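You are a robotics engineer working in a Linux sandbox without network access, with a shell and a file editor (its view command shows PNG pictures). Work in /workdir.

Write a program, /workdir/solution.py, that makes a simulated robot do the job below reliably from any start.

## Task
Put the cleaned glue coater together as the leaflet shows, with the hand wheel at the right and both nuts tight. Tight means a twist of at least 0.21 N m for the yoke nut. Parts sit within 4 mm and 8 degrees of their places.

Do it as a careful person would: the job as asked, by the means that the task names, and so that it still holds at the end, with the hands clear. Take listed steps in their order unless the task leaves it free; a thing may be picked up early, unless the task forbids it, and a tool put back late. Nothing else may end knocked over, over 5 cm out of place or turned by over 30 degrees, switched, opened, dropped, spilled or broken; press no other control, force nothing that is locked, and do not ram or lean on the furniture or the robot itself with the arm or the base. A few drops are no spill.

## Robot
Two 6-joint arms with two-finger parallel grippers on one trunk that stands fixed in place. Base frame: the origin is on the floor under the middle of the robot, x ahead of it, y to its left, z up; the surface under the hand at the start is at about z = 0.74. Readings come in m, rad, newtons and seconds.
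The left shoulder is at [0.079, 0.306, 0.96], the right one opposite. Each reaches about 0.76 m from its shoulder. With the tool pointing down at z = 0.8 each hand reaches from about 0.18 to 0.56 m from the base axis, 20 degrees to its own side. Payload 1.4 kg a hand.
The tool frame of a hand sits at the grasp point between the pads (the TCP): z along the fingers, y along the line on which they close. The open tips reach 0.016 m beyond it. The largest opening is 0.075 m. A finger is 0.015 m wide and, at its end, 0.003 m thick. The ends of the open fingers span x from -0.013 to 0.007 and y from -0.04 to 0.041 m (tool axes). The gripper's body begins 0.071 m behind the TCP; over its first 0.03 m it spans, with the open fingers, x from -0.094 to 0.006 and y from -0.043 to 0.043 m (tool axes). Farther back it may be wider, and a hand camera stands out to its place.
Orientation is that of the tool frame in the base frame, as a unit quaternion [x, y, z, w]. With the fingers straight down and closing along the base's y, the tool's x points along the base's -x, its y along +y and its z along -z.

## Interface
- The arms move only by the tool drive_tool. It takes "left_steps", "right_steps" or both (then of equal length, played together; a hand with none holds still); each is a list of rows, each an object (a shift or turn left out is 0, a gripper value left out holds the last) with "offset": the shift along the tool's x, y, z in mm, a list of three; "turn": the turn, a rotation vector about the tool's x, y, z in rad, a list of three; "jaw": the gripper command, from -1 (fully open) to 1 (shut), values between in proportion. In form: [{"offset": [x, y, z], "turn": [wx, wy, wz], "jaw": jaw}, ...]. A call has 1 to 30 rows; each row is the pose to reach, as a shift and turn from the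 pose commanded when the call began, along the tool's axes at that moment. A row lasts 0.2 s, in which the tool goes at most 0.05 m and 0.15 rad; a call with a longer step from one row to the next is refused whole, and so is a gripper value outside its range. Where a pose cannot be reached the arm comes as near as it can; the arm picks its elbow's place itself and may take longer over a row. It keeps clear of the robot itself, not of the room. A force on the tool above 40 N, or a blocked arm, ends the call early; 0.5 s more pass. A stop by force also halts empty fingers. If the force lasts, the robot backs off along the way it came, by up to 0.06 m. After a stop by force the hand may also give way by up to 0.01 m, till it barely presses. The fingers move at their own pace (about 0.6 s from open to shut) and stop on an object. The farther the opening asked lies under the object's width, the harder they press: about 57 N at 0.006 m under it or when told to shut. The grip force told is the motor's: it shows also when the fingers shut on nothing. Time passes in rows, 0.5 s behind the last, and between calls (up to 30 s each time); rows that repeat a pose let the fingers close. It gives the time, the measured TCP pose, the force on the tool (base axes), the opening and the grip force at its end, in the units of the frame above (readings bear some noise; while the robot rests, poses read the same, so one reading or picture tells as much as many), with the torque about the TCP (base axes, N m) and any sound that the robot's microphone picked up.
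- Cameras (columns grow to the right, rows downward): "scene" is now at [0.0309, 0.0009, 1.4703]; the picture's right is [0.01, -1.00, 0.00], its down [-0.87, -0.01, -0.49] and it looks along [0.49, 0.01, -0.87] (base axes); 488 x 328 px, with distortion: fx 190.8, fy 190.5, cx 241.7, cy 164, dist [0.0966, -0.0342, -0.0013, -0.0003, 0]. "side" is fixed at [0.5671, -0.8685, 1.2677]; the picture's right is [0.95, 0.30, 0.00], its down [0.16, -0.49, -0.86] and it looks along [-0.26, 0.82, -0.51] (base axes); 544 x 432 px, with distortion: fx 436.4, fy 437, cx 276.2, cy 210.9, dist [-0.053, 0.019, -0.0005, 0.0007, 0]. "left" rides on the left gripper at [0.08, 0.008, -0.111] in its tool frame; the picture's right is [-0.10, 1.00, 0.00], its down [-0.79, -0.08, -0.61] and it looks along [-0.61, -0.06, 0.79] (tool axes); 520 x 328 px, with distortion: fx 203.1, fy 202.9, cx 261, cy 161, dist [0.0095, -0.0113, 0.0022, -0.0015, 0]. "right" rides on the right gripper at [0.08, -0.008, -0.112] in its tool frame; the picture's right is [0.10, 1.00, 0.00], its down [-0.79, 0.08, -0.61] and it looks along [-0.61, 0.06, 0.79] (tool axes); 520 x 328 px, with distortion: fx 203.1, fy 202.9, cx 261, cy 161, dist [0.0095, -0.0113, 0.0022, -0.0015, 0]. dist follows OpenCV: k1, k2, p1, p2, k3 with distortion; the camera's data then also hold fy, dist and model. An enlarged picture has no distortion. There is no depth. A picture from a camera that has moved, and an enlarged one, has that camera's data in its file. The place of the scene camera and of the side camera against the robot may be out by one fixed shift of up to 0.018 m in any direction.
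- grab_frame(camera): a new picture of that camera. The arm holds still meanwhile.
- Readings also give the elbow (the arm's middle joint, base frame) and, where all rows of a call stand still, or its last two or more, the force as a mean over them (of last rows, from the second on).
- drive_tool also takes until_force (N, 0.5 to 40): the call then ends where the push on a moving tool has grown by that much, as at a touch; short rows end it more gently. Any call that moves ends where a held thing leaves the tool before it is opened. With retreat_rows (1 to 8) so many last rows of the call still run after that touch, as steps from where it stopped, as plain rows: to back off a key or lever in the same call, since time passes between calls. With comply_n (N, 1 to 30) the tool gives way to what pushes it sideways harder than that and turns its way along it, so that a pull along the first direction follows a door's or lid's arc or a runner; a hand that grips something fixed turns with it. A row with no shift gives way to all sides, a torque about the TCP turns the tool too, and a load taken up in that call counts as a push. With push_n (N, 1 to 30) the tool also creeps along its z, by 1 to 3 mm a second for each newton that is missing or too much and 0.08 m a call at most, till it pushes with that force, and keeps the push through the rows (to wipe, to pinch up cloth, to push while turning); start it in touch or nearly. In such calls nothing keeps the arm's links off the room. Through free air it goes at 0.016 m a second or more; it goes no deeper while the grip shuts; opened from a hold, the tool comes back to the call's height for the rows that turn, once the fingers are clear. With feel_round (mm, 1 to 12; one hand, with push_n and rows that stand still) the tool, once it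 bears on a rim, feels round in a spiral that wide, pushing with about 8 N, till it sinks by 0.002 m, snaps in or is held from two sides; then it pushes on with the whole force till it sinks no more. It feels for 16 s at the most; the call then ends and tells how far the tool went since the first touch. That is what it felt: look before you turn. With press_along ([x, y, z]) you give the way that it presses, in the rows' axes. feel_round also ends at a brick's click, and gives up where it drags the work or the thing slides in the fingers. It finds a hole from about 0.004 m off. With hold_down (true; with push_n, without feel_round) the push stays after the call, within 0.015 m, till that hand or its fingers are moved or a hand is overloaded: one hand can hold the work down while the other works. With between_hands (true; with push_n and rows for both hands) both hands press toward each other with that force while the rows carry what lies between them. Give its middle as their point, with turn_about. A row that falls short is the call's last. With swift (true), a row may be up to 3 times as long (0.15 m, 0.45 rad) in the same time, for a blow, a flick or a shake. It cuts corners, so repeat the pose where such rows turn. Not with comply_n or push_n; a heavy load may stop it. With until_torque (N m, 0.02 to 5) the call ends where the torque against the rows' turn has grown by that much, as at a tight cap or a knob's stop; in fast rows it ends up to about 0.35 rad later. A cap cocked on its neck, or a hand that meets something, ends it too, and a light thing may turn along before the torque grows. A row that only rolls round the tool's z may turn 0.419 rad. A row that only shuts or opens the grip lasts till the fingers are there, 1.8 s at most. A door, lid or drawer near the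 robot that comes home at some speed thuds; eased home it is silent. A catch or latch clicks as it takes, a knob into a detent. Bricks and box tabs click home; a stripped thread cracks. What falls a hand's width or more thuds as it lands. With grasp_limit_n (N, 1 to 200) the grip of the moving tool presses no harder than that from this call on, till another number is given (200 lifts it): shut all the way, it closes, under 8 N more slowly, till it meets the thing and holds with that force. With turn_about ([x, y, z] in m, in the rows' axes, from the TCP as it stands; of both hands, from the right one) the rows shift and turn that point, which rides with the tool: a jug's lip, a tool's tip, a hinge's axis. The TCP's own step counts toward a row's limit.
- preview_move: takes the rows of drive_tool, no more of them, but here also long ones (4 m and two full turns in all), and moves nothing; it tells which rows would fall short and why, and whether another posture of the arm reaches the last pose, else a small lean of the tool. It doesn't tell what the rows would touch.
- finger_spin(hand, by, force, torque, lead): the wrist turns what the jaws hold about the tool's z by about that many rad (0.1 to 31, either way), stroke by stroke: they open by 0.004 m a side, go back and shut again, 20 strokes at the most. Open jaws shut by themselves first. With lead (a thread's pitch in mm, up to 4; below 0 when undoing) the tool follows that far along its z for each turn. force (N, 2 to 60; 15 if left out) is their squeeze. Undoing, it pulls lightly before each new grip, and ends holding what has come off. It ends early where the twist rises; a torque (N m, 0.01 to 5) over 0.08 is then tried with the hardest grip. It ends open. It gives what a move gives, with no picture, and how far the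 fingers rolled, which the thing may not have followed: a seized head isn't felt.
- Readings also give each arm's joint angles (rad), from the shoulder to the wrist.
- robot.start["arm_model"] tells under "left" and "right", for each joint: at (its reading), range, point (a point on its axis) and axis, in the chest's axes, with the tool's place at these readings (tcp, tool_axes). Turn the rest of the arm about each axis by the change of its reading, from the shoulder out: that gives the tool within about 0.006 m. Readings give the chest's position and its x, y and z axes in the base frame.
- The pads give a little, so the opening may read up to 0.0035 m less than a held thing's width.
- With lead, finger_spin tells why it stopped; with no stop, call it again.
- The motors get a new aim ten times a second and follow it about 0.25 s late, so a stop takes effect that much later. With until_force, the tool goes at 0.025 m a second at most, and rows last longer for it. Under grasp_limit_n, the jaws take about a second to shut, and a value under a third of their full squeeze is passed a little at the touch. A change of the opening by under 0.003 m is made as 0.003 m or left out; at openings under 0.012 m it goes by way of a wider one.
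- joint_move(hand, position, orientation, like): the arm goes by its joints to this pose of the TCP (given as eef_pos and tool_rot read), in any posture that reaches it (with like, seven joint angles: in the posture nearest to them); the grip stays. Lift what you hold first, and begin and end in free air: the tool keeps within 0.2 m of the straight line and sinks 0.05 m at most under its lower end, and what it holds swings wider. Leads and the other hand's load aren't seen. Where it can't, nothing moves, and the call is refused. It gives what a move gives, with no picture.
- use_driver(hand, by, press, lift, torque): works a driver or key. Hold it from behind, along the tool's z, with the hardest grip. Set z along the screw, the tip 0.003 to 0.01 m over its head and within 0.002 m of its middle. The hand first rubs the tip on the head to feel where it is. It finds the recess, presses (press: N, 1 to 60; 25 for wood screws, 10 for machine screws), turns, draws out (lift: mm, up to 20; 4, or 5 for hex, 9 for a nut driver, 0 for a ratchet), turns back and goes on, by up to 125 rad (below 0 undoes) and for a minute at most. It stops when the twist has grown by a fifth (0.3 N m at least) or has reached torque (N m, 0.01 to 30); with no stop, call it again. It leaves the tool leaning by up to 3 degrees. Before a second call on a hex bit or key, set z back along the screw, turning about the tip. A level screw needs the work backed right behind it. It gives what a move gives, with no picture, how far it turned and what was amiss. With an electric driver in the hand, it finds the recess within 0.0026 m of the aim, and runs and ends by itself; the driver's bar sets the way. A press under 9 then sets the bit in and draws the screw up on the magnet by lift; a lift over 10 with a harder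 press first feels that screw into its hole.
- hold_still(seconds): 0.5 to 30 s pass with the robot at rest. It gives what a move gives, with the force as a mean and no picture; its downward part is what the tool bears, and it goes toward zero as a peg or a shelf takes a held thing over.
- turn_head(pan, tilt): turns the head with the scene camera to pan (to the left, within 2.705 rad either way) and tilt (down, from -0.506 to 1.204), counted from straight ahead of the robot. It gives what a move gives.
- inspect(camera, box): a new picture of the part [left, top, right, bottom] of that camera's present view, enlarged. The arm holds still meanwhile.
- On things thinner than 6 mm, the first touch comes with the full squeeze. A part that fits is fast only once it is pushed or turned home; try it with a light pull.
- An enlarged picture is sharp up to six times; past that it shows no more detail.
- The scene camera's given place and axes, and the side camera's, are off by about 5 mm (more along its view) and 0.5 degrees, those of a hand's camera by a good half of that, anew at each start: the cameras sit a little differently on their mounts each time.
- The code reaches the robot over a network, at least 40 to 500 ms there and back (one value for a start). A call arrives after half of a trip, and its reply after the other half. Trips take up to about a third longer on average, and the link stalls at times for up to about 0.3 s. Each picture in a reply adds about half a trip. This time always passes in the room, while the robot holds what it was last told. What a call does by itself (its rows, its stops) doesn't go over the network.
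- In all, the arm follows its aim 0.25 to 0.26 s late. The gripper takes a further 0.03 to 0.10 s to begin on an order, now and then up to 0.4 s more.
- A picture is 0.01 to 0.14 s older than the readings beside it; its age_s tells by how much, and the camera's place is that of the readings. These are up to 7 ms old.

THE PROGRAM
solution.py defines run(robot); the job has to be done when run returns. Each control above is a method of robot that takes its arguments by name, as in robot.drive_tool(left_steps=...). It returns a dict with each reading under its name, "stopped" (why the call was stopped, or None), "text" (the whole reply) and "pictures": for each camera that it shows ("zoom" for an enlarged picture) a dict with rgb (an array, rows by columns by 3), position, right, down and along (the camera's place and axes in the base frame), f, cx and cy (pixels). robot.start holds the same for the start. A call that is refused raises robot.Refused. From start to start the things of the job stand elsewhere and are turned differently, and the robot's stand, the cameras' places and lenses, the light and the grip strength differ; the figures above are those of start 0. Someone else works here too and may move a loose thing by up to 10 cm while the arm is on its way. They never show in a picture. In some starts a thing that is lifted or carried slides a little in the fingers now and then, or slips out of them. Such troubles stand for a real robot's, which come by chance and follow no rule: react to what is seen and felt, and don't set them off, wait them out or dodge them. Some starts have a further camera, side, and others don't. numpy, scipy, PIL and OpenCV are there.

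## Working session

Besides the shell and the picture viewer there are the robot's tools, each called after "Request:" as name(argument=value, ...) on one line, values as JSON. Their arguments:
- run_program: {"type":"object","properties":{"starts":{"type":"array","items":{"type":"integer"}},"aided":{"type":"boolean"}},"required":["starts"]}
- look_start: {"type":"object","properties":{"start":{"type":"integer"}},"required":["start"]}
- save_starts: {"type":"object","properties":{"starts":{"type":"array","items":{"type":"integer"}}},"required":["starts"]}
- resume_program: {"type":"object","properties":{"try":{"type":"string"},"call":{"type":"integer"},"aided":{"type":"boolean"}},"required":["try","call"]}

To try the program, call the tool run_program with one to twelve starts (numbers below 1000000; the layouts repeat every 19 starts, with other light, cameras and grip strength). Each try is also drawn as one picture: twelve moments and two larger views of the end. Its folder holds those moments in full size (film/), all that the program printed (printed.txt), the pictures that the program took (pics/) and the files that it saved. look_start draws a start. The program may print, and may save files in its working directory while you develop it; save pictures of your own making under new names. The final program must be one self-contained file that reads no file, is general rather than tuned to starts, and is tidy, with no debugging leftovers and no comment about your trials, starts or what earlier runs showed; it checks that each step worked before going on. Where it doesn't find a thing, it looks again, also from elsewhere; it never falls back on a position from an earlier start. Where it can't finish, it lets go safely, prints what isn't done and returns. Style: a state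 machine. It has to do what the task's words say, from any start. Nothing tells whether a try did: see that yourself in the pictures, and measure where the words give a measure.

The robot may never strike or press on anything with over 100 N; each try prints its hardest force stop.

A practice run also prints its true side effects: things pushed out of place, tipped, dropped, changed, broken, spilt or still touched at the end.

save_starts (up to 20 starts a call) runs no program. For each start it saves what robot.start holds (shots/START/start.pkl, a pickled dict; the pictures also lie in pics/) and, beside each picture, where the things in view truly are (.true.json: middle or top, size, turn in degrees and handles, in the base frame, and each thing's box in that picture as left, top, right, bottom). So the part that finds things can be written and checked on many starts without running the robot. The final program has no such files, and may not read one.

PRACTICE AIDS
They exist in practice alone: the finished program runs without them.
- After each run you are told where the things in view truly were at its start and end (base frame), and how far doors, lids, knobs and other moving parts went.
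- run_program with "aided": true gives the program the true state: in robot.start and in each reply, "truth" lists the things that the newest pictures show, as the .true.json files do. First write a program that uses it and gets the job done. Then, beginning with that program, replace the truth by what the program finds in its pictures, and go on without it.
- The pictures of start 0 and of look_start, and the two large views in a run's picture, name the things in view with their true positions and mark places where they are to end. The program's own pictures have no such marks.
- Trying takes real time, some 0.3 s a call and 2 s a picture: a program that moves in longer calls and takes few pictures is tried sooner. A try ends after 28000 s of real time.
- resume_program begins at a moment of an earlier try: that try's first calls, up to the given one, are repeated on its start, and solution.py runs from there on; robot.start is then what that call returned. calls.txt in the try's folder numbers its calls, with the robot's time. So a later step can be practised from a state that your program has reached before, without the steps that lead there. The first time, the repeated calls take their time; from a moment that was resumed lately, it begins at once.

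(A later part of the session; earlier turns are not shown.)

```bash
cd /workdir; cat src/e_plan.py src/f_arm.py
```

```text
# ---------------------------------------------------------------- choosing grips

STAND_OFF = 55 * MM
LIFT = 30 * MM
LEG_COST = 1.6


def ease(slack):
    """Worth of a posture with so much slack in its tightest joint."""
    return np.where(slack > 0.04, -4 * np.maximum(0.28 - slack, 0), -np.inf)


def roominess(apart, above):
    """Worth of so much room to other things and to the ground."""
    worth = -np.maximum(9 * MM - apart, 0) / (6 * MM) - np.maximum(4.5 * MM - above, 0) / (4 * MM)
    return np.where((apart > 2 * MM) & (above > 2.4 * MM), worth, -np.inf)


def outlook(tools):
    """Worth of the hand camera's view, which should come from above."""
    down = tools[:, 2, :3] @ unit((0.08, 0, -0.111))
    return -1.8 * np.maximum(0.72 - down, 0)


class Station:
    """A pose of a part, and what each grip of each arm is worth there.

    scores (arm, look-alike pose, grip) start from the reach alone and fall as
    they are checked against the things around.
    """

    def __init__(self, bench, linkages, kind, T, cloud):
        self.bench, self.linkages, self.kind, self.T, self.cloud = bench, linkages, kind, T, cloud
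        self.grips = kind.grips
        self.lift = LIFT
        if kind is not FRAME and bench.in_frame(T):
            self.lift = max(bench.frame.place[2] + (STUD_TOP + 12) * MM - kind.lowest(T), LIFT)
        self.poses = T @ kind.alike
        self.scores = np.full((len(linkages), len(kind.alike), len(self.grips.G)), -np.inf, np.float32)
        self.checked = np.zeros(self.scores.shape, bool)
        alike, grip = np.nonzero(self._off_the_ground())
        tools = self.poses[alike] @ self.grips.G[grip]
        for arm, linkage in enumerate(linkages):
            slack, live = np.full(len(tools), np.inf), np.arange(len(tools))
            for move in self.moves():
                slack[live] = np.minimum(slack[live], linkage.slack(linkage.joints(move(tools[live]))))
                live = live[slack[live] > 0]
            self.scores[arm, alike, grip] = ease(slack) + outlook(tools)

    def moves(self):
        return (lambda T: T, lambda T: backed(T, STAND_OFF), lambda T: shifted(T, self.lift * EZ))

    def _off_the_ground(self):
        up = np.einsum("sj,njk->snk", self.poses[:, 2], self.grips.G)
        fingers = (up[..., :3] @ (FINGER_CORNERS * (1, 0, 1)).T
                   - np.abs(up[..., 1:2]) * (FINGER_CORNERS[:, 1] + self.grips.opening[:, None] / 2))
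        lowest = up[..., 3] + np.minimum(fingers.min(2), (up[..., :3] @ PALM_CORNERS.T).min(2))
        return lowest > self.bench.ground(self.T[None, :3, 3], -40 * MM)[0] + 2 * MM

    def best(self):
        return self.scores.max(1)

    def tool(self, arm, grip):
        alike = self.scores[arm, :, grip].argmax()
        return self.poses[alike] @ self.grips.G[grip]

    def check(self, arm, grips):
        """Checks each grip's best look-alike pose; tells whether the first was checked before."""
        alike = self.scores[arm][:, grips].argmax(0)
        fresh = ~self.checked[arm, alike, grips] & np.isfinite(self.scores[arm, alike, grips])
        alike, chosen = alike[fresh], grips[fresh]
        if len(chosen):
            self.scores[arm, alike, chosen] += self.room(arm, self.poses[alike] @ self.grips.G[chosen], chosen)
            self.checked[arm, alike, chosen] = True
        return not fresh[0]

    def _along(self, arm, ways, gaps):
        """Worth of the least room over several poses of each candidate."""
        worth = np.zeros(len(gaps))
        for tools in ways:
            live = np.isfinite(worth)
            if live.any():
                room = self.bench.clearance(self.linkages[arm], tools[live], gaps[live], self.cloud)
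                worth[live] = np.minimum(worth[live], roominess(*room))
        return worth

    def room(self, arm, tools, grips):
        ways = [tools, backed(tools, 20 * MM), backed(tools, STAND_OFF)]
        ways += [shifted(tools, h * EZ) for h in np.arange(self.lift, 10 * MM, -25 * MM)]
        return self._along(arm, ways, self.grips.opening[grips])


class SeatStation(Station):
    """A seat in the frame; the part may be let go some way above it."""

    def __init__(self, bench, linkages, seat, cloud):
        self.seat = seat
        self.drop = {}
        super().__init__(bench, linkages, seat.kind, bench.frame.T @ seat.at, cloud)

    def moves(self):
        seat = self.seat
        return (lambda T: shifted(T, seat.clear * EZ), lambda T: shifted(T, seat.drops[-1] * EZ),
                lambda T: backed(shifted(T, seat.drops[-1] * EZ), STAND_OFF))

    def _off_the_ground(self):
        return np.ones(self.scores.shape[1:], bool)

    def room(self, arm, tools, grips):
        seat, width = self.seat, self.grips.width[grips]
        heights = np.arange(seat.drops[-1], seat.clear + 10 * MM, 15 * MM)
        way_down = self._along(arm, [shifted(tools, h * EZ) for h in heights], width)
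        worth = np.full((len(seat.drops), len(tools)), -np.inf)
        live = np.isfinite(way_down)
        for k, drop in reversed(list(enumerate(seat.drops))):
            low = shifted(tools[live], drop * EZ)
            room = self._along(arm, [backed(low, b) for b in (0, 20 * MM, STAND_OFF)], width[live] + seat.spare)
            room[self.linkages[arm].slack(self.linkages[arm].joints(low)) < 0.04] = -np.inf
            worth[k, live] = np.minimum(room, way_down[live]) - 0.5 * (k / len(seat.drops)) ** 2
            live &= np.isfinite(worth[k])
        for tool, k in zip(tools, worth.argmax(0)):
            self.drop[tool.round(5).tobytes()] = seat.drops[k]
        return worth.max(0)

    def drop_for(self, tool):
        return self.drop[tool.round(5).tobytes()]


class Leg:
    """One carry: an arm takes a part at one station and leaves it at the next."""

    def __init__(self, arm, grip, start, goal):
        self.arm, self.grip, self.start, self.goal = arm, grip, start, goal
        self.take, self.leave = start.tool(arm, grip), goal.tool(arm, grip)
        self.width, self.opening = start.grips.width[grip], start.grips.opening[grip]


def chain(start, goals, rests, count, floor=-np.inf):
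    """The best way from start to one of the goals in so many legs, and its worth."""
    worth = start.grips.worth.astype(np.float32)
    layers = [[start]] + [rests] * (count - 1) + [goals]
    tables = {id(layer): np.array([s.best().ravel() for s in layer]) for layer in layers}
    each = np.tile(worth, len(start.linkages))
    for _ in range(400):
        values, holds = [np.zeros(1, np.float32)], []
        for before, after in zip(layers, layers[1:]):
            live = np.isfinite(values[-1])
            holds.append((values[-1][live, None] + tables[id(before)][live]).max(0, initial=-np.inf) + each)
            values.append((holds[-1] + tables[id(after)]).max(1) - LEG_COST)
        at, total = int(values[-1].argmax()), float(values[-1].max())
        if not total > floor:
            break
        legs, sound = [], True
        for k in reversed(range(count)):
            options = holds[k] + tables[id(layers[k + 1])][at]
            choice = int(options.argmax())
            arm, grip = divmod(choice, len(worth))
            came = int((values[k] + tables[id(layers[k])][:, choice]).argmax())
            rivals = options.reshape(-1, len(worth))[arm]
            batch = np.argsort(-rivals, kind="stable")[:min(60, np.isfinite(rivals).sum())]
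            ends = ((layers[k], came), (layers[k + 1], at))
            legs.insert(0, Leg(arm, grip, *(layer[i] for layer, i in ends)))
            for layer, i in ends:
                sound &= layer[i].check(arm, batch)
                tables[id(layer)][i] = layer[i].best().ravel()
            at = came
        if sound:
            return legs, total
    return None, -np.inf


def free_spots(bench, thing, others, count=9):
    """Level places, clear of the other points, where a part can be set down and gripped anew."""
    x, y = np.meshgrid(np.arange(0.22, 0.58, 0.02), np.arange(-0.5, 0.64, 0.02))
    spots = np.c_[x.ravel(), y.ravel(), 0 * x.ravel()]
    size = min(thing.kind.shape.radius, 0.035)
    height = bench.ground(spots, size + 10 * MM)
    level = height == bench.ground(spots, -size - 10 * MM)
    spots[:, 2] = height
    room = cKDTree(others[::4, :2]).query(spots[:, :2])[0] - size
    merit = np.where(level & (room > 0.025) & (bench.inside(spots) > 0.04), np.minimum(room, 0.08), -np.inf)
    merit -= 0.15 * np.hypot(spots[:, 0] - 0.36, spots[:, 1] - bench.frame.place[1])
    chosen = []
    while len(chosen) < count and np.isfinite(merit.max()):
        chosen.append(spots[merit.argmax()])
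        merit[np.linalg.norm(spots - chosen[-1], axis=1) < 0.09] = -np.inf
    return chosen


def rest_poses(bench, thing):
    """Poses in which a part can lie at the free spots."""
    others = np.vstack([bench.cloud([thing]), bench.reserved])
    kind, cloud, spots = thing.kind, cKDTree(others[::3]), free_spots(bench, thing, others)
    poses = []
    for rest in kind.rests:
        turned = []
        for spin in turns(EZ, 18):
            if all(angle_between(kind.nearest(spin @ rest, T), T) > 6 * DEG for T in turned):
                turned.append(spin @ rest)
        for T, spot in itertools.product(turned, spots):
            T = shifted(T, spot - kind.lowest(T) * EZ)
            points = apply(T, kind.cloud[::8])
            if (np.all(bench.ground(points, 6 * MM) <= spot[2]) and bench.inside(points).min() > -0.02
                    and cloud.query(points)[0].min() > 15 * MM):
                poses.append(T)
    return poses


def plan(bench, linkages, thing, seats):
    """The legs that bring a part into one of the seats, or None."""
    cloud = bench.cloud([thing])
    start = Station(bench, linkages, thing.kind, thing.T, cloud)
    goals = [SeatStation(bench, linkages, seat, cloud) for seat in seats]
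    legs, worth = chain(start, goals, [], 1)
    rests = None
    for count in (2, 3):
        if worth < -count * LEG_COST - 1.0:
            if rests is None:
                rests = [Station(bench, linkages, thing.kind, T, cloud) for T in rest_poses(bench, thing)]
            if rests:
                other, other_worth = chain(start, goals, rests, count, worth)
                if other:
                    legs, worth = other, other_worth
    return legs, worth


def plan_aside(bench, linkages, thing):
    """The leg that takes a part to a free spot, or None."""
    cloud = bench.cloud([thing])
    rests = [Station(bench, linkages, thing.kind, T, cloud) for T in rest_poses(bench, thing)]
    return chain(Station(bench, linkages, thing.kind, thing.T, cloud), rests, [], 1)[0] if rests else None


def swept(T, goal):
    """Points of the frame's base on its way to another place."""
    base = FRAME.cloud[FRAME.cloud[:, 2] < 6 * MM][::3]
    return np.vstack([apply(blend(T, goal, share), base) for share in np.linspace(0, 1, 9)])


def berth(bench):
    """The best place in both arms' reach to which the frame can slide without meeting a mat."""
    T = bench.frame.T
    corners = box(*np.c_[FRAME.shape.low, FRAME.shape.high].ravel())[::2]
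    edge = np.linspace(corners[[0, 1, 3, 2]], corners[[1, 3, 2, 0]], 12).reshape(-1, 3)
    near = [cKDTree(t.cloud[::6, :2]) for t in bench.things[1:] if abs(t.place[1] - T[1, 3]) < 0.3]
    best, merit = T, -np.inf
    for shift in itertools.product(np.arange(0, -0.26, -0.01), np.arange(-0.1, 0.11, 0.01), [0]):
        goal = shifted(T, shift)
        way = apply(T, edge) + np.linspace(0.15, 1, 7)[:, None, None] * shift
        room = sum(np.all(bench.ground(way, swell) == TABLE_Z) for swell in (4 * MM, 12 * MM, 20 * MM))
        worth = 0.012 * room - abs(goal[0, 3] - 0.39) - 0.25 * abs(goal[1, 3] - 0.03) - 0.1 * abs(shift[1])
        if room and bench.inside(way[-1]).min() > 0.012 and worth > merit:
            worth -= 0.025 * sum(tree.query(way[..., :2])[0].min() < 21 * MM for tree in near)
            if worth > merit:
                best, merit = goal, worth
    return best


def plan_pull(bench, linkages, goal):
    """The leg that slides the frame to a place, or None."""
    ends = [Station(bench, linkages, FRAME, T, bench.cloud([bench.frame])) for T in (bench.frame.T, goal)]
    way = unit(goal[:3, 3] - bench.frame.place)
    lever = (FRAME.grips.G[:, :3, 3] - (0, -18 * MM, 0)) @ goal[:3, :3].T
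    ends[0].scores += 10 * lever @ way - 20 * np.abs(lever @ np.cross(EZ, way))
    legs = chain(ends[0], ends[1:], [], 1)[0]
    return legs and legs[0]


# ---------------------------------------------------------------- moving an arm

NO_PUSH = np.zeros(3)


class Trouble(Exception):
    """A step did not go as it should."""


class NoWay(Trouble):
    """The arm cannot get where it should go; nothing has moved."""


def box_round(camera, points, margin):
    """The part of a camera's picture that shows these points with a margin (m)."""
    pixels, depth = camera.project(points)
    spare = (margin * camera.f / depth)[:, None] * (1 + ((pixels - camera.centre) / camera.f) ** 2)
    low, high = (np.clip(p, 0, camera.size) for p in ((pixels - spare).min(0), (pixels + spare).max(0)))
    half = camera.size * max(((high - low) / camera.size).max(), 1 / 6) / 2
    middle = np.clip((low + high) / 2, half, camera.size - half)
    return [int(round(v)) for v in np.r_[middle - half, middle + half]]


class Arm:
    """An arm with soft, rubbing joints, its gripper and its camera.

    Poses are true ones.  The aims sent to the robot lie beyond them by what
    friction and loads take away.
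    """

    STIFFNESS = np.array([80.0, 80.0, 80.0, 10.0, 10.0, 10.0])
    LAG = np.array([[-4.5, -17, -16, -13, -12, -10], [4, 19, 10, 13, 11, 9]]) * 1e-3
    PARKED = np.array([-1.05, -0.25, 1.85, 1.05, np.pi / 2, 0.0])

    def __init__(self, robot, hand):
        self.robot, self.hand = robot, hand
        self.linkage = Linkage(hand)
        self.lag = self.LAG.copy()
        self.opening = WIDEST
        self.held = self.grip = self.aim = None
        self.push = NO_PUSH
        self._read(robot.start)
        self.camera = View(robot.start["pictures"][hand])
        self.mount = self.read_mount = inv(self.linkage.read_tool(self.q)) @ self.camera.T

    def _read(self, reply):
        self.q = np.delete(np.array(reply[self.hand + "_joint angles"], float), 2)
        self.gap = float(reply[self.hand + "_finger_gap"])
        self.text = reply["text"]
        self.stopped = reply["stopped"] or ("out of reach" if "hand out of reach" in self.text else None)

    @property
    def tool(self):
        return self.linkage.tool(self.q)

    @property
    def load(self):
        """Pose of the held part."""
        return self.tool @ self.grip

    def call(self, control, **arguments):
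        """Calls one of the robot's own routines, which leave the commanded pose unknown."""
        self.aim, self.push = None, NO_PUSH
        try:
            self._read(getattr(self.robot, control)(hand=self.hand, **arguments))
        except self.robot.Refused as refusal:
            raise Trouble(f"{control} was refused: {refusal}")

    def _take_over(self):
        """Makes the commanded pose a known one."""
        aim = self.q + self.lag.mean(0) + self._yielding(self.q, NO_PUSH)
        T = self.linkage.read_tool(aim)
        self.call("joint_move", position=T[:3, 3].tolist(),
                  orientation=Rotation.from_matrix(T[:3, :3]).as_quat().tolist())
        self.aim = aim

    def _rows(self, aims):
        """Splits a series of joint aims into calls whose rows keep the limits."""
        aims = np.vstack([self.aim, aims])
        while True:
            tools = self.linkage.read_tool(aims)
            steps = inv(tools[:-1]) @ tools[1:]
            long = np.flatnonzero((np.linalg.norm(steps[:, :3, 3], axis=1) > 0.048)
                                  | (np.trace(steps, axis1=1, axis2=2) < 2 + 2 * np.cos(0.145)))
            if not len(long):
                return [aims[k:k + 30] for k in range(1, len(aims), 30)]
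            aims = np.insert(aims, long + 1, (aims[long] + aims[long + 1]) / 2, axis=0)

    def _drive(self, aims, **options):
        if self.aim is None:
            self._take_over()
        low, high = LIMITS[:, 0] + 0.004, LIMITS[:, 1] - 0.004
        low[2] = CRANK + 0.04
        jaw = float(np.clip(1 - 2 * self.opening / WIDEST, -1, 1))
        for part in self._rows(np.clip(aims, low, high)):
            back = inv(self.linkage.read_tool(self.aim))
            steps = back @ self.linkage.read_tool(part)
            rows = [{"offset": (T[:3, 3] / MM).tolist(), "turn": rotvec(T).tolist(), "jaw": jaw} for T in steps]
            try:
                self._read(self.robot.drive_tool(**{self.hand + "_steps": rows}, **options))
            except self.robot.Refused as refusal:
                raise Trouble(f"a move was refused: {refusal}")
            self.aim = part[-1]
            if self.stopped:
                self.aim = None
                raise Trouble(f"the {self.hand} arm was stopped: {self.stopped}")

    def _yielding(self, q, push):
        """How far the joints give under the held part's weight and a push (N) through it."""
        T = self.linkage.read_tool(q)
        if self.held:
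            push, T = push + 9.81 * self.held.kind.mass * EZ, T @ self.grip
        return self.linkage.jacobian(q, T[:3, 3])[:3].T @ push / self.STIFFNESS if push.any() else 0.0

    def follow(self, path, pushes=None):
        """Takes the joints through a row of angles each; without pushes it learns their lag."""
        if self.aim is None:
            self._take_over()
        around = np.vstack([self.q, path, path[-1]])
        moving = np.ptp(around, axis=0) > 2e-3
        way, since, aims = np.zeros(6), self.q, []
        for k, q in enumerate(path):
            ahead = around[k + 2] - around[k]
            new = np.where(moving & (np.abs(ahead) > 3e-4), np.sign(ahead), way)
            since, way = np.where(new != way, around[k], since), new
            give = self._yielding(q, NO_PUSH if pushes is None else pushes[k])
            aims.append(q + self.lag.mean(0) + way * (self.lag[1] - self.lag[0]) / 2 + give)
        self.push = NO_PUSH if pushes is None else pushes[-1]
        self._drive(aims + aims[-1:])
        if pushes is None:
            short = np.clip(path[-1] - self.q, -0.012, 0.012) * (way * (path[-1] - since) > 3e-3)
            self.lag += short * np.where(np.array([[-1], [1]]) == way, 0.55, 0.2)
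            self.lag = np.clip(self.lag, self.LAG - 0.022, self.LAG + 0.022)

    def _line(self, poses, pace, least):
        """Joint angles along straight lines through the poses, and how far along each row is."""
        way, along = [], []
        for k, (A, B) in enumerate(zip([self.tool, *poses], poses)):
            step = step_between(A, B)
            count = int(max(norm(step[:3]) / pace, 0.15 * norm(step[3:]) / pace, least[k])) + 1
            way += [nudged(A, step * (n + 1) / count) for n in range(count)]
            along += [k + (n + 1) / count for n in range(count)]
        path = self.linkage.joints(np.array(way))
        if self.linkage.slack(path).min() < min(-0.035, self.linkage.slack(self.q) - 0.01):
            raise NoWay(f"the {self.hand} arm cannot reach where it should go")
        return path, along

    def move(self, *poses, pace=8 * MM):
        """Moves the tool through free air, along straight lines through the poses."""
        self.follow(self._line(poses, pace, [0] * len(poses))[0])

    def press(self, *stages, pace=3 * MM):
        """Moves the tool where it may touch; each stage is a pose and the push (N) to have there."""
        pushes = np.vstack([self.push] + [push for _, push in stages])
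        path, along = self._line([T for T, _ in stages], pace, np.linalg.norm(np.diff(pushes, axis=0), axis=1))
        self.follow(path, np.transpose([np.interp(along, range(len(pushes)), p) for p in pushes.T]))

    def relax(self):
        """Stops pressing, and stays where it is."""
        self.press((self.tool, NO_PUSH))

    def settle(self, T, within=1.2 * MM):
        """Works off what a move has left between the tool and a pose."""
        for _ in range(3):
            miss = step_between(self.tool, T)
            if norm(miss[:3]) < within and norm(miss[3:]) < within / 0.08:
                break
            self.move(T)

    def set_jaws(self, opening):
        self.opening = opening
        if self.aim is None:
            self._take_over()
        self._drive([self.aim] * 3)

    def look(self, points, margin):
        """An enlarged picture of these points."""
        self.camera.T = self.tool @ self.mount
        picture = self.robot.inspect(camera=self.hand, box=box_round(self.camera, points, margin))
        picture = picture["pictures"]["zoom"]
        self.q = self.linkage.read_joints(camera_pose(picture) @ inv(self.read_mount))
        return View(picture, self.tool @ self.mount, gripper_screens(self.tool, self.gap))

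    def _room(self, bench, path, cloud, tree, wanted):
        """The least room that gripper, arm and held part have at each row of a path."""
        tools = self.linkage.tool(np.asarray(path))
        gap = self.gap if self.held else max(self.gap, self.opening)
        apart, above = bench.clearance(self.linkage, tools, gap, cloud)
        if wanted > Field.FAR:
            apart = np.where(apart < Field.FAR - MM, apart, tree.query(gripper_corners(tools, gap))[0].min(1))
        room = np.minimum(apart, above)
        if self.held:
            points = self.held.kind.cloud[::max(1, len(self.held.kind.cloud) // 250)]
            points = np.array([apply(T @ self.grip, points) for T in tools])
            apart = tree.query(points, distance_upper_bound=0.03)[0] - 2 * MM
            room = np.minimum(room, np.minimum(apart, points[..., 2] - bench.ground(points)).min(1))
        return room

    def _lifted(self, q, height, tuck):
        """A posture like q with the tool at least so high, and drawn toward the shoulder."""
        T = self.linkage.tool(q)
        inward = unit((self.linkage.shoulder - T[:3, 3]) * (1, 1, 0))
        q = self.linkage.joints(shifted(T, max(height - T[2, 3], 0) * EZ + tuck * inward))
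        return np.clip(q, LIMITS[:, 0] + (0.05, 0.05, CRANK + 0.2, 0.05, 0.05, 0.05), LIMITS[:, 1] - 0.05)

    def _spaced(self, postures):
        """Rows of joint angles that lead through the postures, slower at both ends."""
        path = [postures[0]]
        for a, b in zip(postures, postures[1:]):
            step = step_between(self.linkage.read_tool(a), self.linkage.read_tool(b))
            size = max(norm(step[:3]) / 0.028, np.abs(b - a).max() / 0.11)
            path += list(np.linspace(a, b, int(np.ceil(size)) + 1)[1:])
        if len(path) > 1:
            path[1:1] = [0.65 * path[0] + 0.35 * path[1]]
            path[-1:-1] = [path[-1] + share * (path[-2] - path[-1]) for share in (0.45, 0.15)]

    def route(self, bench, goal, wanted=22 * MM):
        """The lowest way to a posture that keeps the wanted room, or else the roomiest."""
        cloud = bench.cloud([self.held])
        tree = cKDTree(cloud[::2], balanced_tree=False)
        ends = self._room(bench, [self.q, goal], cloud, tree, wanted) - 1.5 * MM
        places = [self.linkage.tool(q)[:3, 3] for q in (self.q, goal)]
        best, least = None, -np.inf
        for tuck, height in itertools.product((0, 0.06, 0.14), (0, 0.84, 0.88, 0.92, 0.96, 1.0, 1.05)):
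            ups = [[self._lifted(q, height, t) for t in (0, tuck)] for q in (self.q, goal)]
            path = self._spaced([self.q, *ups[0], *ups[1][::-1], goal])
            tips = self.linkage.tool(path)[:, :3, 3]
            need = np.min([end + 0.25 * np.linalg.norm(tips - p, axis=1) for end, p in zip(ends, places)], 0)
            spare = (self._room(bench, path, cloud, tree, wanted) - np.minimum(need, wanted)).min()
            if spare > least:
                best, least = path, spare
            if least >= 0:
                break
        if least < -0.6 * wanted:
            raise NoWay(f"the {self.hand} arm finds no free way")
        return best

    def travel(self, bench, T):
        self.follow(self.route(bench, self.linkage.joints(T)))

    def park(self, bench):
        if np.abs(self.q - self.PARKED).max() > 0.2:
            self.follow(self.route(bench, self.PARKED))
```

```bash
cd /workdir; cat src/g_measure.py src/h_survey.py src/i_fit.py
```

```text
# ---------------------------------------------------------------- measuring with a hand's camera

ALONE = np.eye(4)


def extent(shape, T):
    """The corners of the box round a placed shape."""
    return apply(T, box(*np.c_[shape.low, shape.high].ravel()))


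def locate(view, shape, guesses, span, spread, screens=(), grain=None, tried=3):
    """The best fit of a shape that lies up to span m sideways from one of the guessed poses."""
    grain = grain or min(shape.radius / 22, 2 * MM)
    outlines = Outlines(view, view.f / norm(view.eye - guesses[0][:3, 3]) * grain)
    slid = sorted((outlines.best([(shape, ALONE)], T, span, screens) for T in guesses), key=lambda s: -s[0])
    fits = [fit([view], [(shape, ALONE)], T, spread, 3 * grain, screens) for _, T in slid[:tried]]
    return max(fits, key=lambda f: f.score)


def finger_shift(sights):
    """How far fingers, seen at several openings, stand from where the camera's stated place has them."""
    def settle(shift):
        for reach in np.array([2, 1.3, 0.9, 0.7, 0.7]) * MM:
            information, pull, score = np.eye(3) / (2.5 * MM) ** 2, -shift / (2.5 * MM) ** 2, 0.0
            for (view, gap), s in itertools.product(sights, SIDES):
                wide = reach * view.f / 0.14
                edges = Edges(view, FINGER_ENDS[s], pose(shift + s * gap / 2 * EY), most=None)
                offset, firm = edges.search(view, wide)
                near_tip = FINGER_ENDS[s].points[edges.index, 2] > -33 * MM
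                weight = edges.weight / 12 * firm * edges.outline * near_tip / (1 + (2 * offset / wide) ** 2) ** 2
                slopes = edges.slopes(view, np.zeros(3))[:, :3]
                information, pull = information + slopes.T * weight @ slopes, pull + slopes.T * weight @ offset
                score += weight.sum()
            shift = shift + np.linalg.solve(information, pull)
        return score, shift

    down = sights[0][0].T[:3, 1]
    starts = [(a * EY + b * down) * 2.2 * MM for a in range(-3, 4) for b in range(-2, 3, 2)]
    return max(map(settle, starts), key=lambda found: found[0])[1]


def find_mount(arm):
    """Measures where the camera sits on the gripper, by the outline of the fingers."""
    sights = []
    for opening in (20 * MM, 55 * MM):
        arm.set_jaws(opening)
        tips = box(-30, 6, -opening / MM / 2 - 8, opening / MM / 2 + 8, -20, 16) * MM
        view = arm.look(apply(arm.tool, tips), 5 * MM)
        view.T, view.screens = arm.read_mount, []
        sights.append((view, opening))
    arm.mount = shifted(arm.read_mount, -finger_shift(sights))


def at_tool(spread, frame, tool):
    """The covariance of a tool pose that is known from a sight of the frame."""
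    carry = np.eye(6)
    carry[:3, 3:] = np.cross(tool[:3, 3] - frame[:3, 3], np.eye(3))
    return carry @ (spread + np.diag(np.r_[[0.3 * MM] * 3, [0.08 * DEG] * 3] ** 2)) @ carry.T


def lookouts(arm, bench, count=160):
    """Safe postures of all sorts from which the hand's camera sees the whole frame."""
    random = np.random.default_rng(0)
    corners = extent(FRAME.shape, bench.frame.T)
    tree, middle = cKDTree(bench.cloud()[::4]), corners.mean(0)
    postures = []
    for q in random.uniform((-0.7, -0.2, 0.8, -0.2, 0.9, -1.8), (1.2, 1.1, 2.5, 1.45, 2.25, 1.8), (12000, 6)):
        tool = arm.linkage.read_tool(q)
        if not (0.84 < tool[2, 3] < 1.04 and 0.22 < tool[0, 3] < middle[0] and tool[2, 2] < -0.55
                and -0.45 < arm.linkage.side * tool[1, 3] < 0.1):
            continue
        arm.camera.T = tool @ arm.mount
        body = gripper_corners(tool[None], WIDEST)[0]
        if (0.18 < norm(arm.camera.eye - middle) < 0.46 and body[:, 2].min() > TABLE_Z + 0.1
                and arm.camera.within(arm.camera.project(corners)[0], 0).mean() > 0.8
                and tree.query(body)[0].min() > 0.07
                and not PALM_SCREEN.hides(apply(inv(tool), middle[None]), arm.mount[:3, 3], 0.01)[0]):
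            postures.append(q)
        if len(postures) == count:
            break
    return postures


def calibrate(arm, bench, sights=7):
    """Learns an arm's errors from sights of the frame out of the most telling postures."""
    frame, linkage = bench.frame.T, arm.linkage
    postures = lookouts(arm, bench)
    gains = []
    for q in postures:
        slopes, tool = linkage.sensitivity(q), linkage.tool(q)
        gains.append(slopes.T @ np.linalg.solve(at_tool(np.diag([3e-7] * 3 + [3e-6] * 3), frame, tool), slopes))
    known = np.eye(len(linkage.error))
    for _ in range(min(sights + 6, len(postures))):
        seen = len(linkage.sightings)
        worth = np.linalg.slogdet(known + np.array(gains))[1]
        if seen < 2:
            worth += 300 * np.minimum([linkage.tool(q)[2, 3] for q in postures], 0.98)
        q, gain = postures.pop(worth.argmax()), gains.pop(worth.argmax())
        try:
            arm.follow(arm.route(bench, q, 25 * MM if seen > 1 else 60 * MM))
        except NoWay:
            continue
        if arm.mount is arm.read_mount:
            find_mount(arm)
            arm.set_jaws(WIDEST)
        span = (0.055, 0.035, 0.025, 0.015)[min(seen, 3)]
        view = arm.look(extent(FRAME.shape, frame), span / 2)
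        middle = apply(frame, 0.06 * EZ)
        ray = unit(middle - view.eye)
        guesses = [shifted(about(middle, rot(ray * roll * span * 0.8)) @ frame, ray * far * span * 0.35)
                   for roll in range(-2, 3) for far in (-1, 0, 1)]
        found = locate(view, FRAME.shape, guesses, span, prior(0.03, 0.1))
        note("calibrate", arm.hand, seen, found.share, mm(step_between(frame, found.T)))
        if found.share > 0.42:
            tool = frame @ inv(found.T) @ arm.tool
            linkage.learn(arm.q, tool, at_tool(np.linalg.inv(found.information), frame, tool))
            known += gain
        if len(linkage.sightings) == sights:
            return
    if len(linkage.sightings) < 4:
        raise Trouble(f"the {arm.hand} hand's camera does not find the frame")


def screens_near(bench, thing):
    """The known things near a thing, which may hide it."""
    near = [t for t in bench.things if t is not thing
            and norm(t.place - thing.place) < t.kind.shape.radius + thing.kind.shape.radius + 0.05]
    return [(t.kind.shape, t.T, 0.8 * MM) for t in near]


def sight_frame(bench, views, spread):
    """The motion that takes the frame from its known pose to where it shows, or None."""
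    T, screens = bench.frame.T, screens_near(bench, bench.frame)
    found = fit(views, [(FRAME.shape, ALONE)], T, prior(spread, spread / 0.25), 1.5 * spread, screens)
    if found.share < 0.55:
        wider = prior(3 * spread, spread / 0.1)
        start = locate(views[-1], FRAME.shape, [T], 12 * MM, wider, screens).T
        found = max(found, fit(views, [(FRAME.shape, ALONE)], start, wider, 2 * MM, screens), key=lambda f: f.score)
    note("frame", found.share, mm(step_between(T, found.T)))
    return found.T @ inv(T) if found.share > 0.4 else None


def measure_grip(arm, bench, view, spread):
    """Fits the held part between the fingers, where it may have slid; tells whether it showed."""
    held, tool = arm.held, arm.tool
    held.T, shape, screens = arm.load, held.kind.shape, screens_near(bench, held)

    def loose(by):
        return prior((by, 0.4 * MM, by), (1.2 * DEG, by / 0.025, 1.2 * DEG), tool)

    found = fit([view], [(shape, ALONE)], held.T, loose(spread), 1.5 * spread, screens)
    if found.share < 0.62:
        slid = [tool @ turn(EY, a * 7 * DEG) @ arm.grip for a in range(-3, 4)]
        other = locate(view, shape, slid, 8 * MM, loose(3 * MM), screens)
        if other.share > found.share + 0.06 and abs((inv(tool) @ other.T - arm.grip)[1, 3]) < 2 * MM:
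            found = other
    note("grip", found.share, found.expected, mm(step_between(arm.grip, inv(tool) @ found.T)))
    if found.share > 0.4 and found.found > 150:
        arm.grip, held.T = inv(tool) @ found.T, found.T
    return found.share > 0.3


def find_in_seat(arm, bench, thing, seat):
    """Where a part that was let go in its seat shows from two or three sides, or None."""
    shape, frame = thing.kind.shape, bench.frame.T
    thing.T = frame @ seat.home(inv(frame) @ thing.T)
    guesses = [shifted(thing.T, h * EZ) for h in np.arange(0, seat.mouth + 8 * MM, 5 * MM)]
    views, best, screens = [], None, screens_near(bench, thing)
    for tool in itertools.islice(vantages(arm, bench, thing), 5):
        try:
            arm.travel(bench, tool)
        except NoWay:
            continue
        pair = [arm.look(extent(shape, thing.T), 10 * MM), arm.look(extent(FRAME.shape, frame), 0)]
        motion = sight_frame(bench, pair, 2 * MM)
        if motion is None:
            continue
        for view in pair:
            view.carry(inv(motion))
        views.append(pair[0])
        if len(views) > 1:
            known = prior(3 * MM, 4 * DEG)
            best = fit(views, [(shape, ALONE)], thing.T, known, 3 * MM, screens)
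            if best.share < 0.6:
                views.append(pair[1])
                starts = [locate(view, shape, guesses, 4 * MM, known, screens).T for view in (views[0], *pair)]
                best = max([best] + [fit(views, [(shape, ALONE)], T, known, 3 * MM, screens) for T in starts],
                           key=lambda f: f.share * (f.found > 100))
            note("CHECK", thing.kind.name, best.share, best.expected, mm(step_between(inv(frame) @ thing.T, inv(frame) @ best.T)), seat.off(inv(frame) @ best.T))
            if len(views) > 3 or best.share > 0.45 and seat.off(inv(frame) @ best.T) < 1:
                break
    return best.T if best and best.share > 0.4 else None


def vantages(arm, bench, thing):
    """Safe tool poses from which the hand's camera sees a thing, the best first and then unlike ones."""
    axes = np.array([rot(EZ * bearing) @ rot(EY * (np.pi - tilt)) @ rot(EZ * roll)
                     for bearing in np.arange(-120, 121, 30) * DEG for tilt in np.arange(5, 70, 15) * DEG
                     for roll in np.arange(-90, 91, 30) * DEG])
    tools = np.concatenate([backed(np.array([pose(thing.place, R) for R in axes]), d) for d in (0.08, 0.13, 0.2)])
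    tools = tools[arm.linkage.slack(arm.linkage.joints(tools)) > 0.12]
    if len(tools):
        apart, above = bench.clearance(arm.linkage, tools, WIDEST, bench.cloud())
        tools = tools[np.minimum(apart, above) > 0.023]
    eyes = (tools @ arm.mount)[:, :3, 3]
    points = thing.cloud[::max(1, len(thing.cloud) // 40)]
    others = [(shape, inv(T)) for shape, T, _ in screens_near(bench, thing)]
    merit = -2 * np.linalg.norm(eyes - thing.place, axis=1)
    for k, eye in enumerate(eyes):
        hidden = [shape.hides(apply(back, points), apply(back, eye)) for shape, back in others]
        merit[k] -= np.any(hidden, axis=0).mean()
    ways = unit(eyes - thing.place)
    while np.isfinite(merit).any():
        best = merit.argmax()
        merit[ways @ ways[best] > np.cos(20 * DEG)] = -np.inf
        merit -= 0.6 * np.maximum(ways @ ways[best], 0.4)
        yield tools[best]


# ---------------------------------------------------------------- the head camera

WORK_AREA = box(0.2, 0.8, -0.6, 0.64, TABLE_Z, TABLE_Z + 0.02)


def panorama(robot, camera, points, zoom):
    """One picture of these points, put together from enlarged ones."""
    pixels = camera.project(points)[0]
    low, high = (np.clip(p, 0, camera.size) for p in (pixels.min(0) - 4, pixels.max(0) + 4))
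    tile = np.round(camera.size / zoom)
    counts = np.ceil((high - low) / (tile - 3)).astype(int)
    start = np.clip((low + high - counts * (tile - 3)) / 2, 0, None)
    views = []
    for k in itertools.product(*map(range, counts)):
        corner = np.minimum(start + np.array(k) * (tile - 3), camera.size - tile)
        reply = robot.inspect(camera="scene", box=[int(v) for v in np.r_[corner, corner + tile]])
        views.append(View(reply["pictures"]["zoom"]))
    f = camera.f * zoom
    low = np.min([-v.centre / v.f * f for v in views], 0)
    high = np.max([(v.size - v.centre) / v.f * f for v in views], 0)
    size = tuple((high - low).astype(int))
    total, weight = np.zeros((*size[::-1], 3), np.float32), np.zeros(size[::-1], np.float32)
    for view in views:
        warp = np.c_[np.eye(2) * f / view.f, -low - view.centre * f / view.f]
        inner = np.pad(np.ones(view.size[::-1] - 4, np.float32), 2)
        share = cv2.warpAffine(cv2.distanceTransform(inner.astype(np.uint8), cv2.DIST_C, 3), warp, size)
        total += cv2.warpAffine(view.rgb, warp, size, borderMode=cv2.BORDER_REPLICATE) * share[..., None]
        weight += share
    rgb = (total / np.maximum(weight, 1e-6)[..., None]).astype(np.uint8)
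    rgb = cv2.inpaint(rgb, (weight == 0).astype(np.uint8), 1, cv2.INPAINT_TELEA)
    return View({"rgb": rgb, "f": f, "cx": -low[0], "cy": -low[1]}, views[0].T)


# ---------------------------------------------------------------- fitting a part

class Fitting:
    """A held part on its way into a seat.  Heights count from the seat; axes are the frame's."""

    def __init__(self, arm, bench, leg):
        self.arm, self.bench, self.seat = arm, bench, leg.goal.seat
        self.drop = leg.goal.drop_for(leg.leave)
        self.at = self.seat.home(inv(bench.frame.T) @ leg.leave @ arm.grip)
        self.foot = np.r_[self.at[:2, 3], self.seat.kind.lowest(self.at)]

    def over(self, height, shift=(0, 0), lean=(0, 0)):
        """The tool pose that holds the part so high, shifted and leaning."""
        leaning = about(self.foot, rot(np.r_[lean, 0])) @ self.at
        return self.bench.frame.T @ shifted(leaning, np.r_[shift, height]) @ inv(self.arm.grip)

    def push(self, x, y, z):
        return self.bench.frame.T[:3, :3] @ (x, y, z)

    @property
    def offset(self):
        """Where the part's foot is, from its place in the seat."""
        return apply(inv(self.bench.frame.T) @ self.arm.load @ inv(self.at), self.foot) - self.foot

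    def look(self, spread):
        """Measures the part in the fingers, and the frame."""
        arm, bench = self.arm, self.bench
        views = [arm.look(extent(self.seat.kind.shape, arm.load), 10 * MM)]
        measure_grip(arm, bench, views[0], 1 * MM)
        views.append(arm.look(extent(FRAME.shape, bench.frame.T), 0))
        motion = sight_frame(bench, views, spread)
        if motion is not None:
            bench.move_frame(motion @ bench.frame.T)
        return motion is not None

    def approaches(self):
        """The shifts and leans in which the gripper has room at the mouth, the larger leans first."""
        arm, seat = self.arm, self.seat
        cloud, ways = self.bench.cloud([arm.held]), []
        for size, corner in itertools.product((1, 0.6, 0.25), np.array([(1, 1), (-1, -1), (1, -1), (-1, 1)])):
            aside, lean = seat.aside * corner, seat.lean * corner[::-1] * size
            tools = np.array([self.over(seat.mouth + h * MM, aside * s, lean) for h, s in ((6, 1), (0, 1), (-3, 0))])
            apart = self.bench.clearance(arm.linkage, tools, arm.gap, cloud)[0].min()
            slack = arm.linkage.slack(arm.linkage.joints(tools)).min()
            if apart > 1.5 * MM and slack > 0.02 and not any(np.allclose(aside, w[0]) for w in ways):
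                ways.append((aside, lean))
        return ways or [(seat.aside * s, (0, 0)) for s in SIDES]

    def catch(self, aside, lean):
        """Sets the part on its guides, slides it till an edge catches, and rights it."""
        arm, mouth = self.arm, self.seat.mouth
        x, y = -np.sign(aside) * self.seat.shove
        hover = self.over(mouth + 6 * MM, aside, lean)
        arm.move(self.over(mouth + 9 * MM), hover, pace=4 * MM)
        arm.settle(hover)
        a = self.offset
        arm.press((self.over(mouth - 3 * MM, aside, lean), NO_PUSH), pace=2 * MM)
        b = self.offset
        arm.press((self.over(mouth - 3 * MM, -aside / 3, lean), self.push(x, y, -1)), pace=1 * MM)
        c = self.offset
        arm.press((self.over(mouth - 4 * MM, -aside / 3), self.push(x / 2, y / 2, -2)),
                  (self.over(max(mouth - 14 * MM, self.drop - 3 * MM)), NO_PUSH))
        note("  catch", aside / MM, np.array(lean) / DEG, *[(v - mouth * EZ) / MM for v in (a, b, c, self.offset)])

    def enter(self):
        """Brings the part from above into its guides."""
        arm, seat = self.arm, self.seat
        arm.travel(self.bench, self.over(seat.clear))
        if not self.look(3 * MM):
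            raise Trouble("the frame does not show where it was")
        arm.move(self.over(seat.mouth + 10 * MM))
        for attempt in range(10):
            self.look(1 * MM)
            ways = self.approaches()
            self.catch(*ways[(seat.tries + attempt) % len(ways)])
            arm.relax()
            if seat.mouth < 6 * MM:
                return
            self.look(1.5 * MM)
            note("  depth", (self.offset - seat.mouth * EZ) / MM, mm(step_between(self.bench.frame.T @ self.at, arm.load))[3:])
            if seat.mouth - self.offset[2] > min(0.55 * seat.mouth, 6 * MM) or seat.kind is NUT:
                return
            arm.press((self.over(seat.mouth + 10 * MM, self.offset[:2]), NO_PUSH))
        raise Trouble(f"the {seat.kind.name} does not go in")

    def lower(self):
        """Takes the part down its guides to where it is let go."""
        if self.offset[2] > self.drop + 2 * MM:
            self.arm.press((self.over(self.drop - 1 * MM), NO_PUSH), pace=4 * MM)
            note("  down", self.drop / MM, self.offset / MM)
            self.arm.relax()
```

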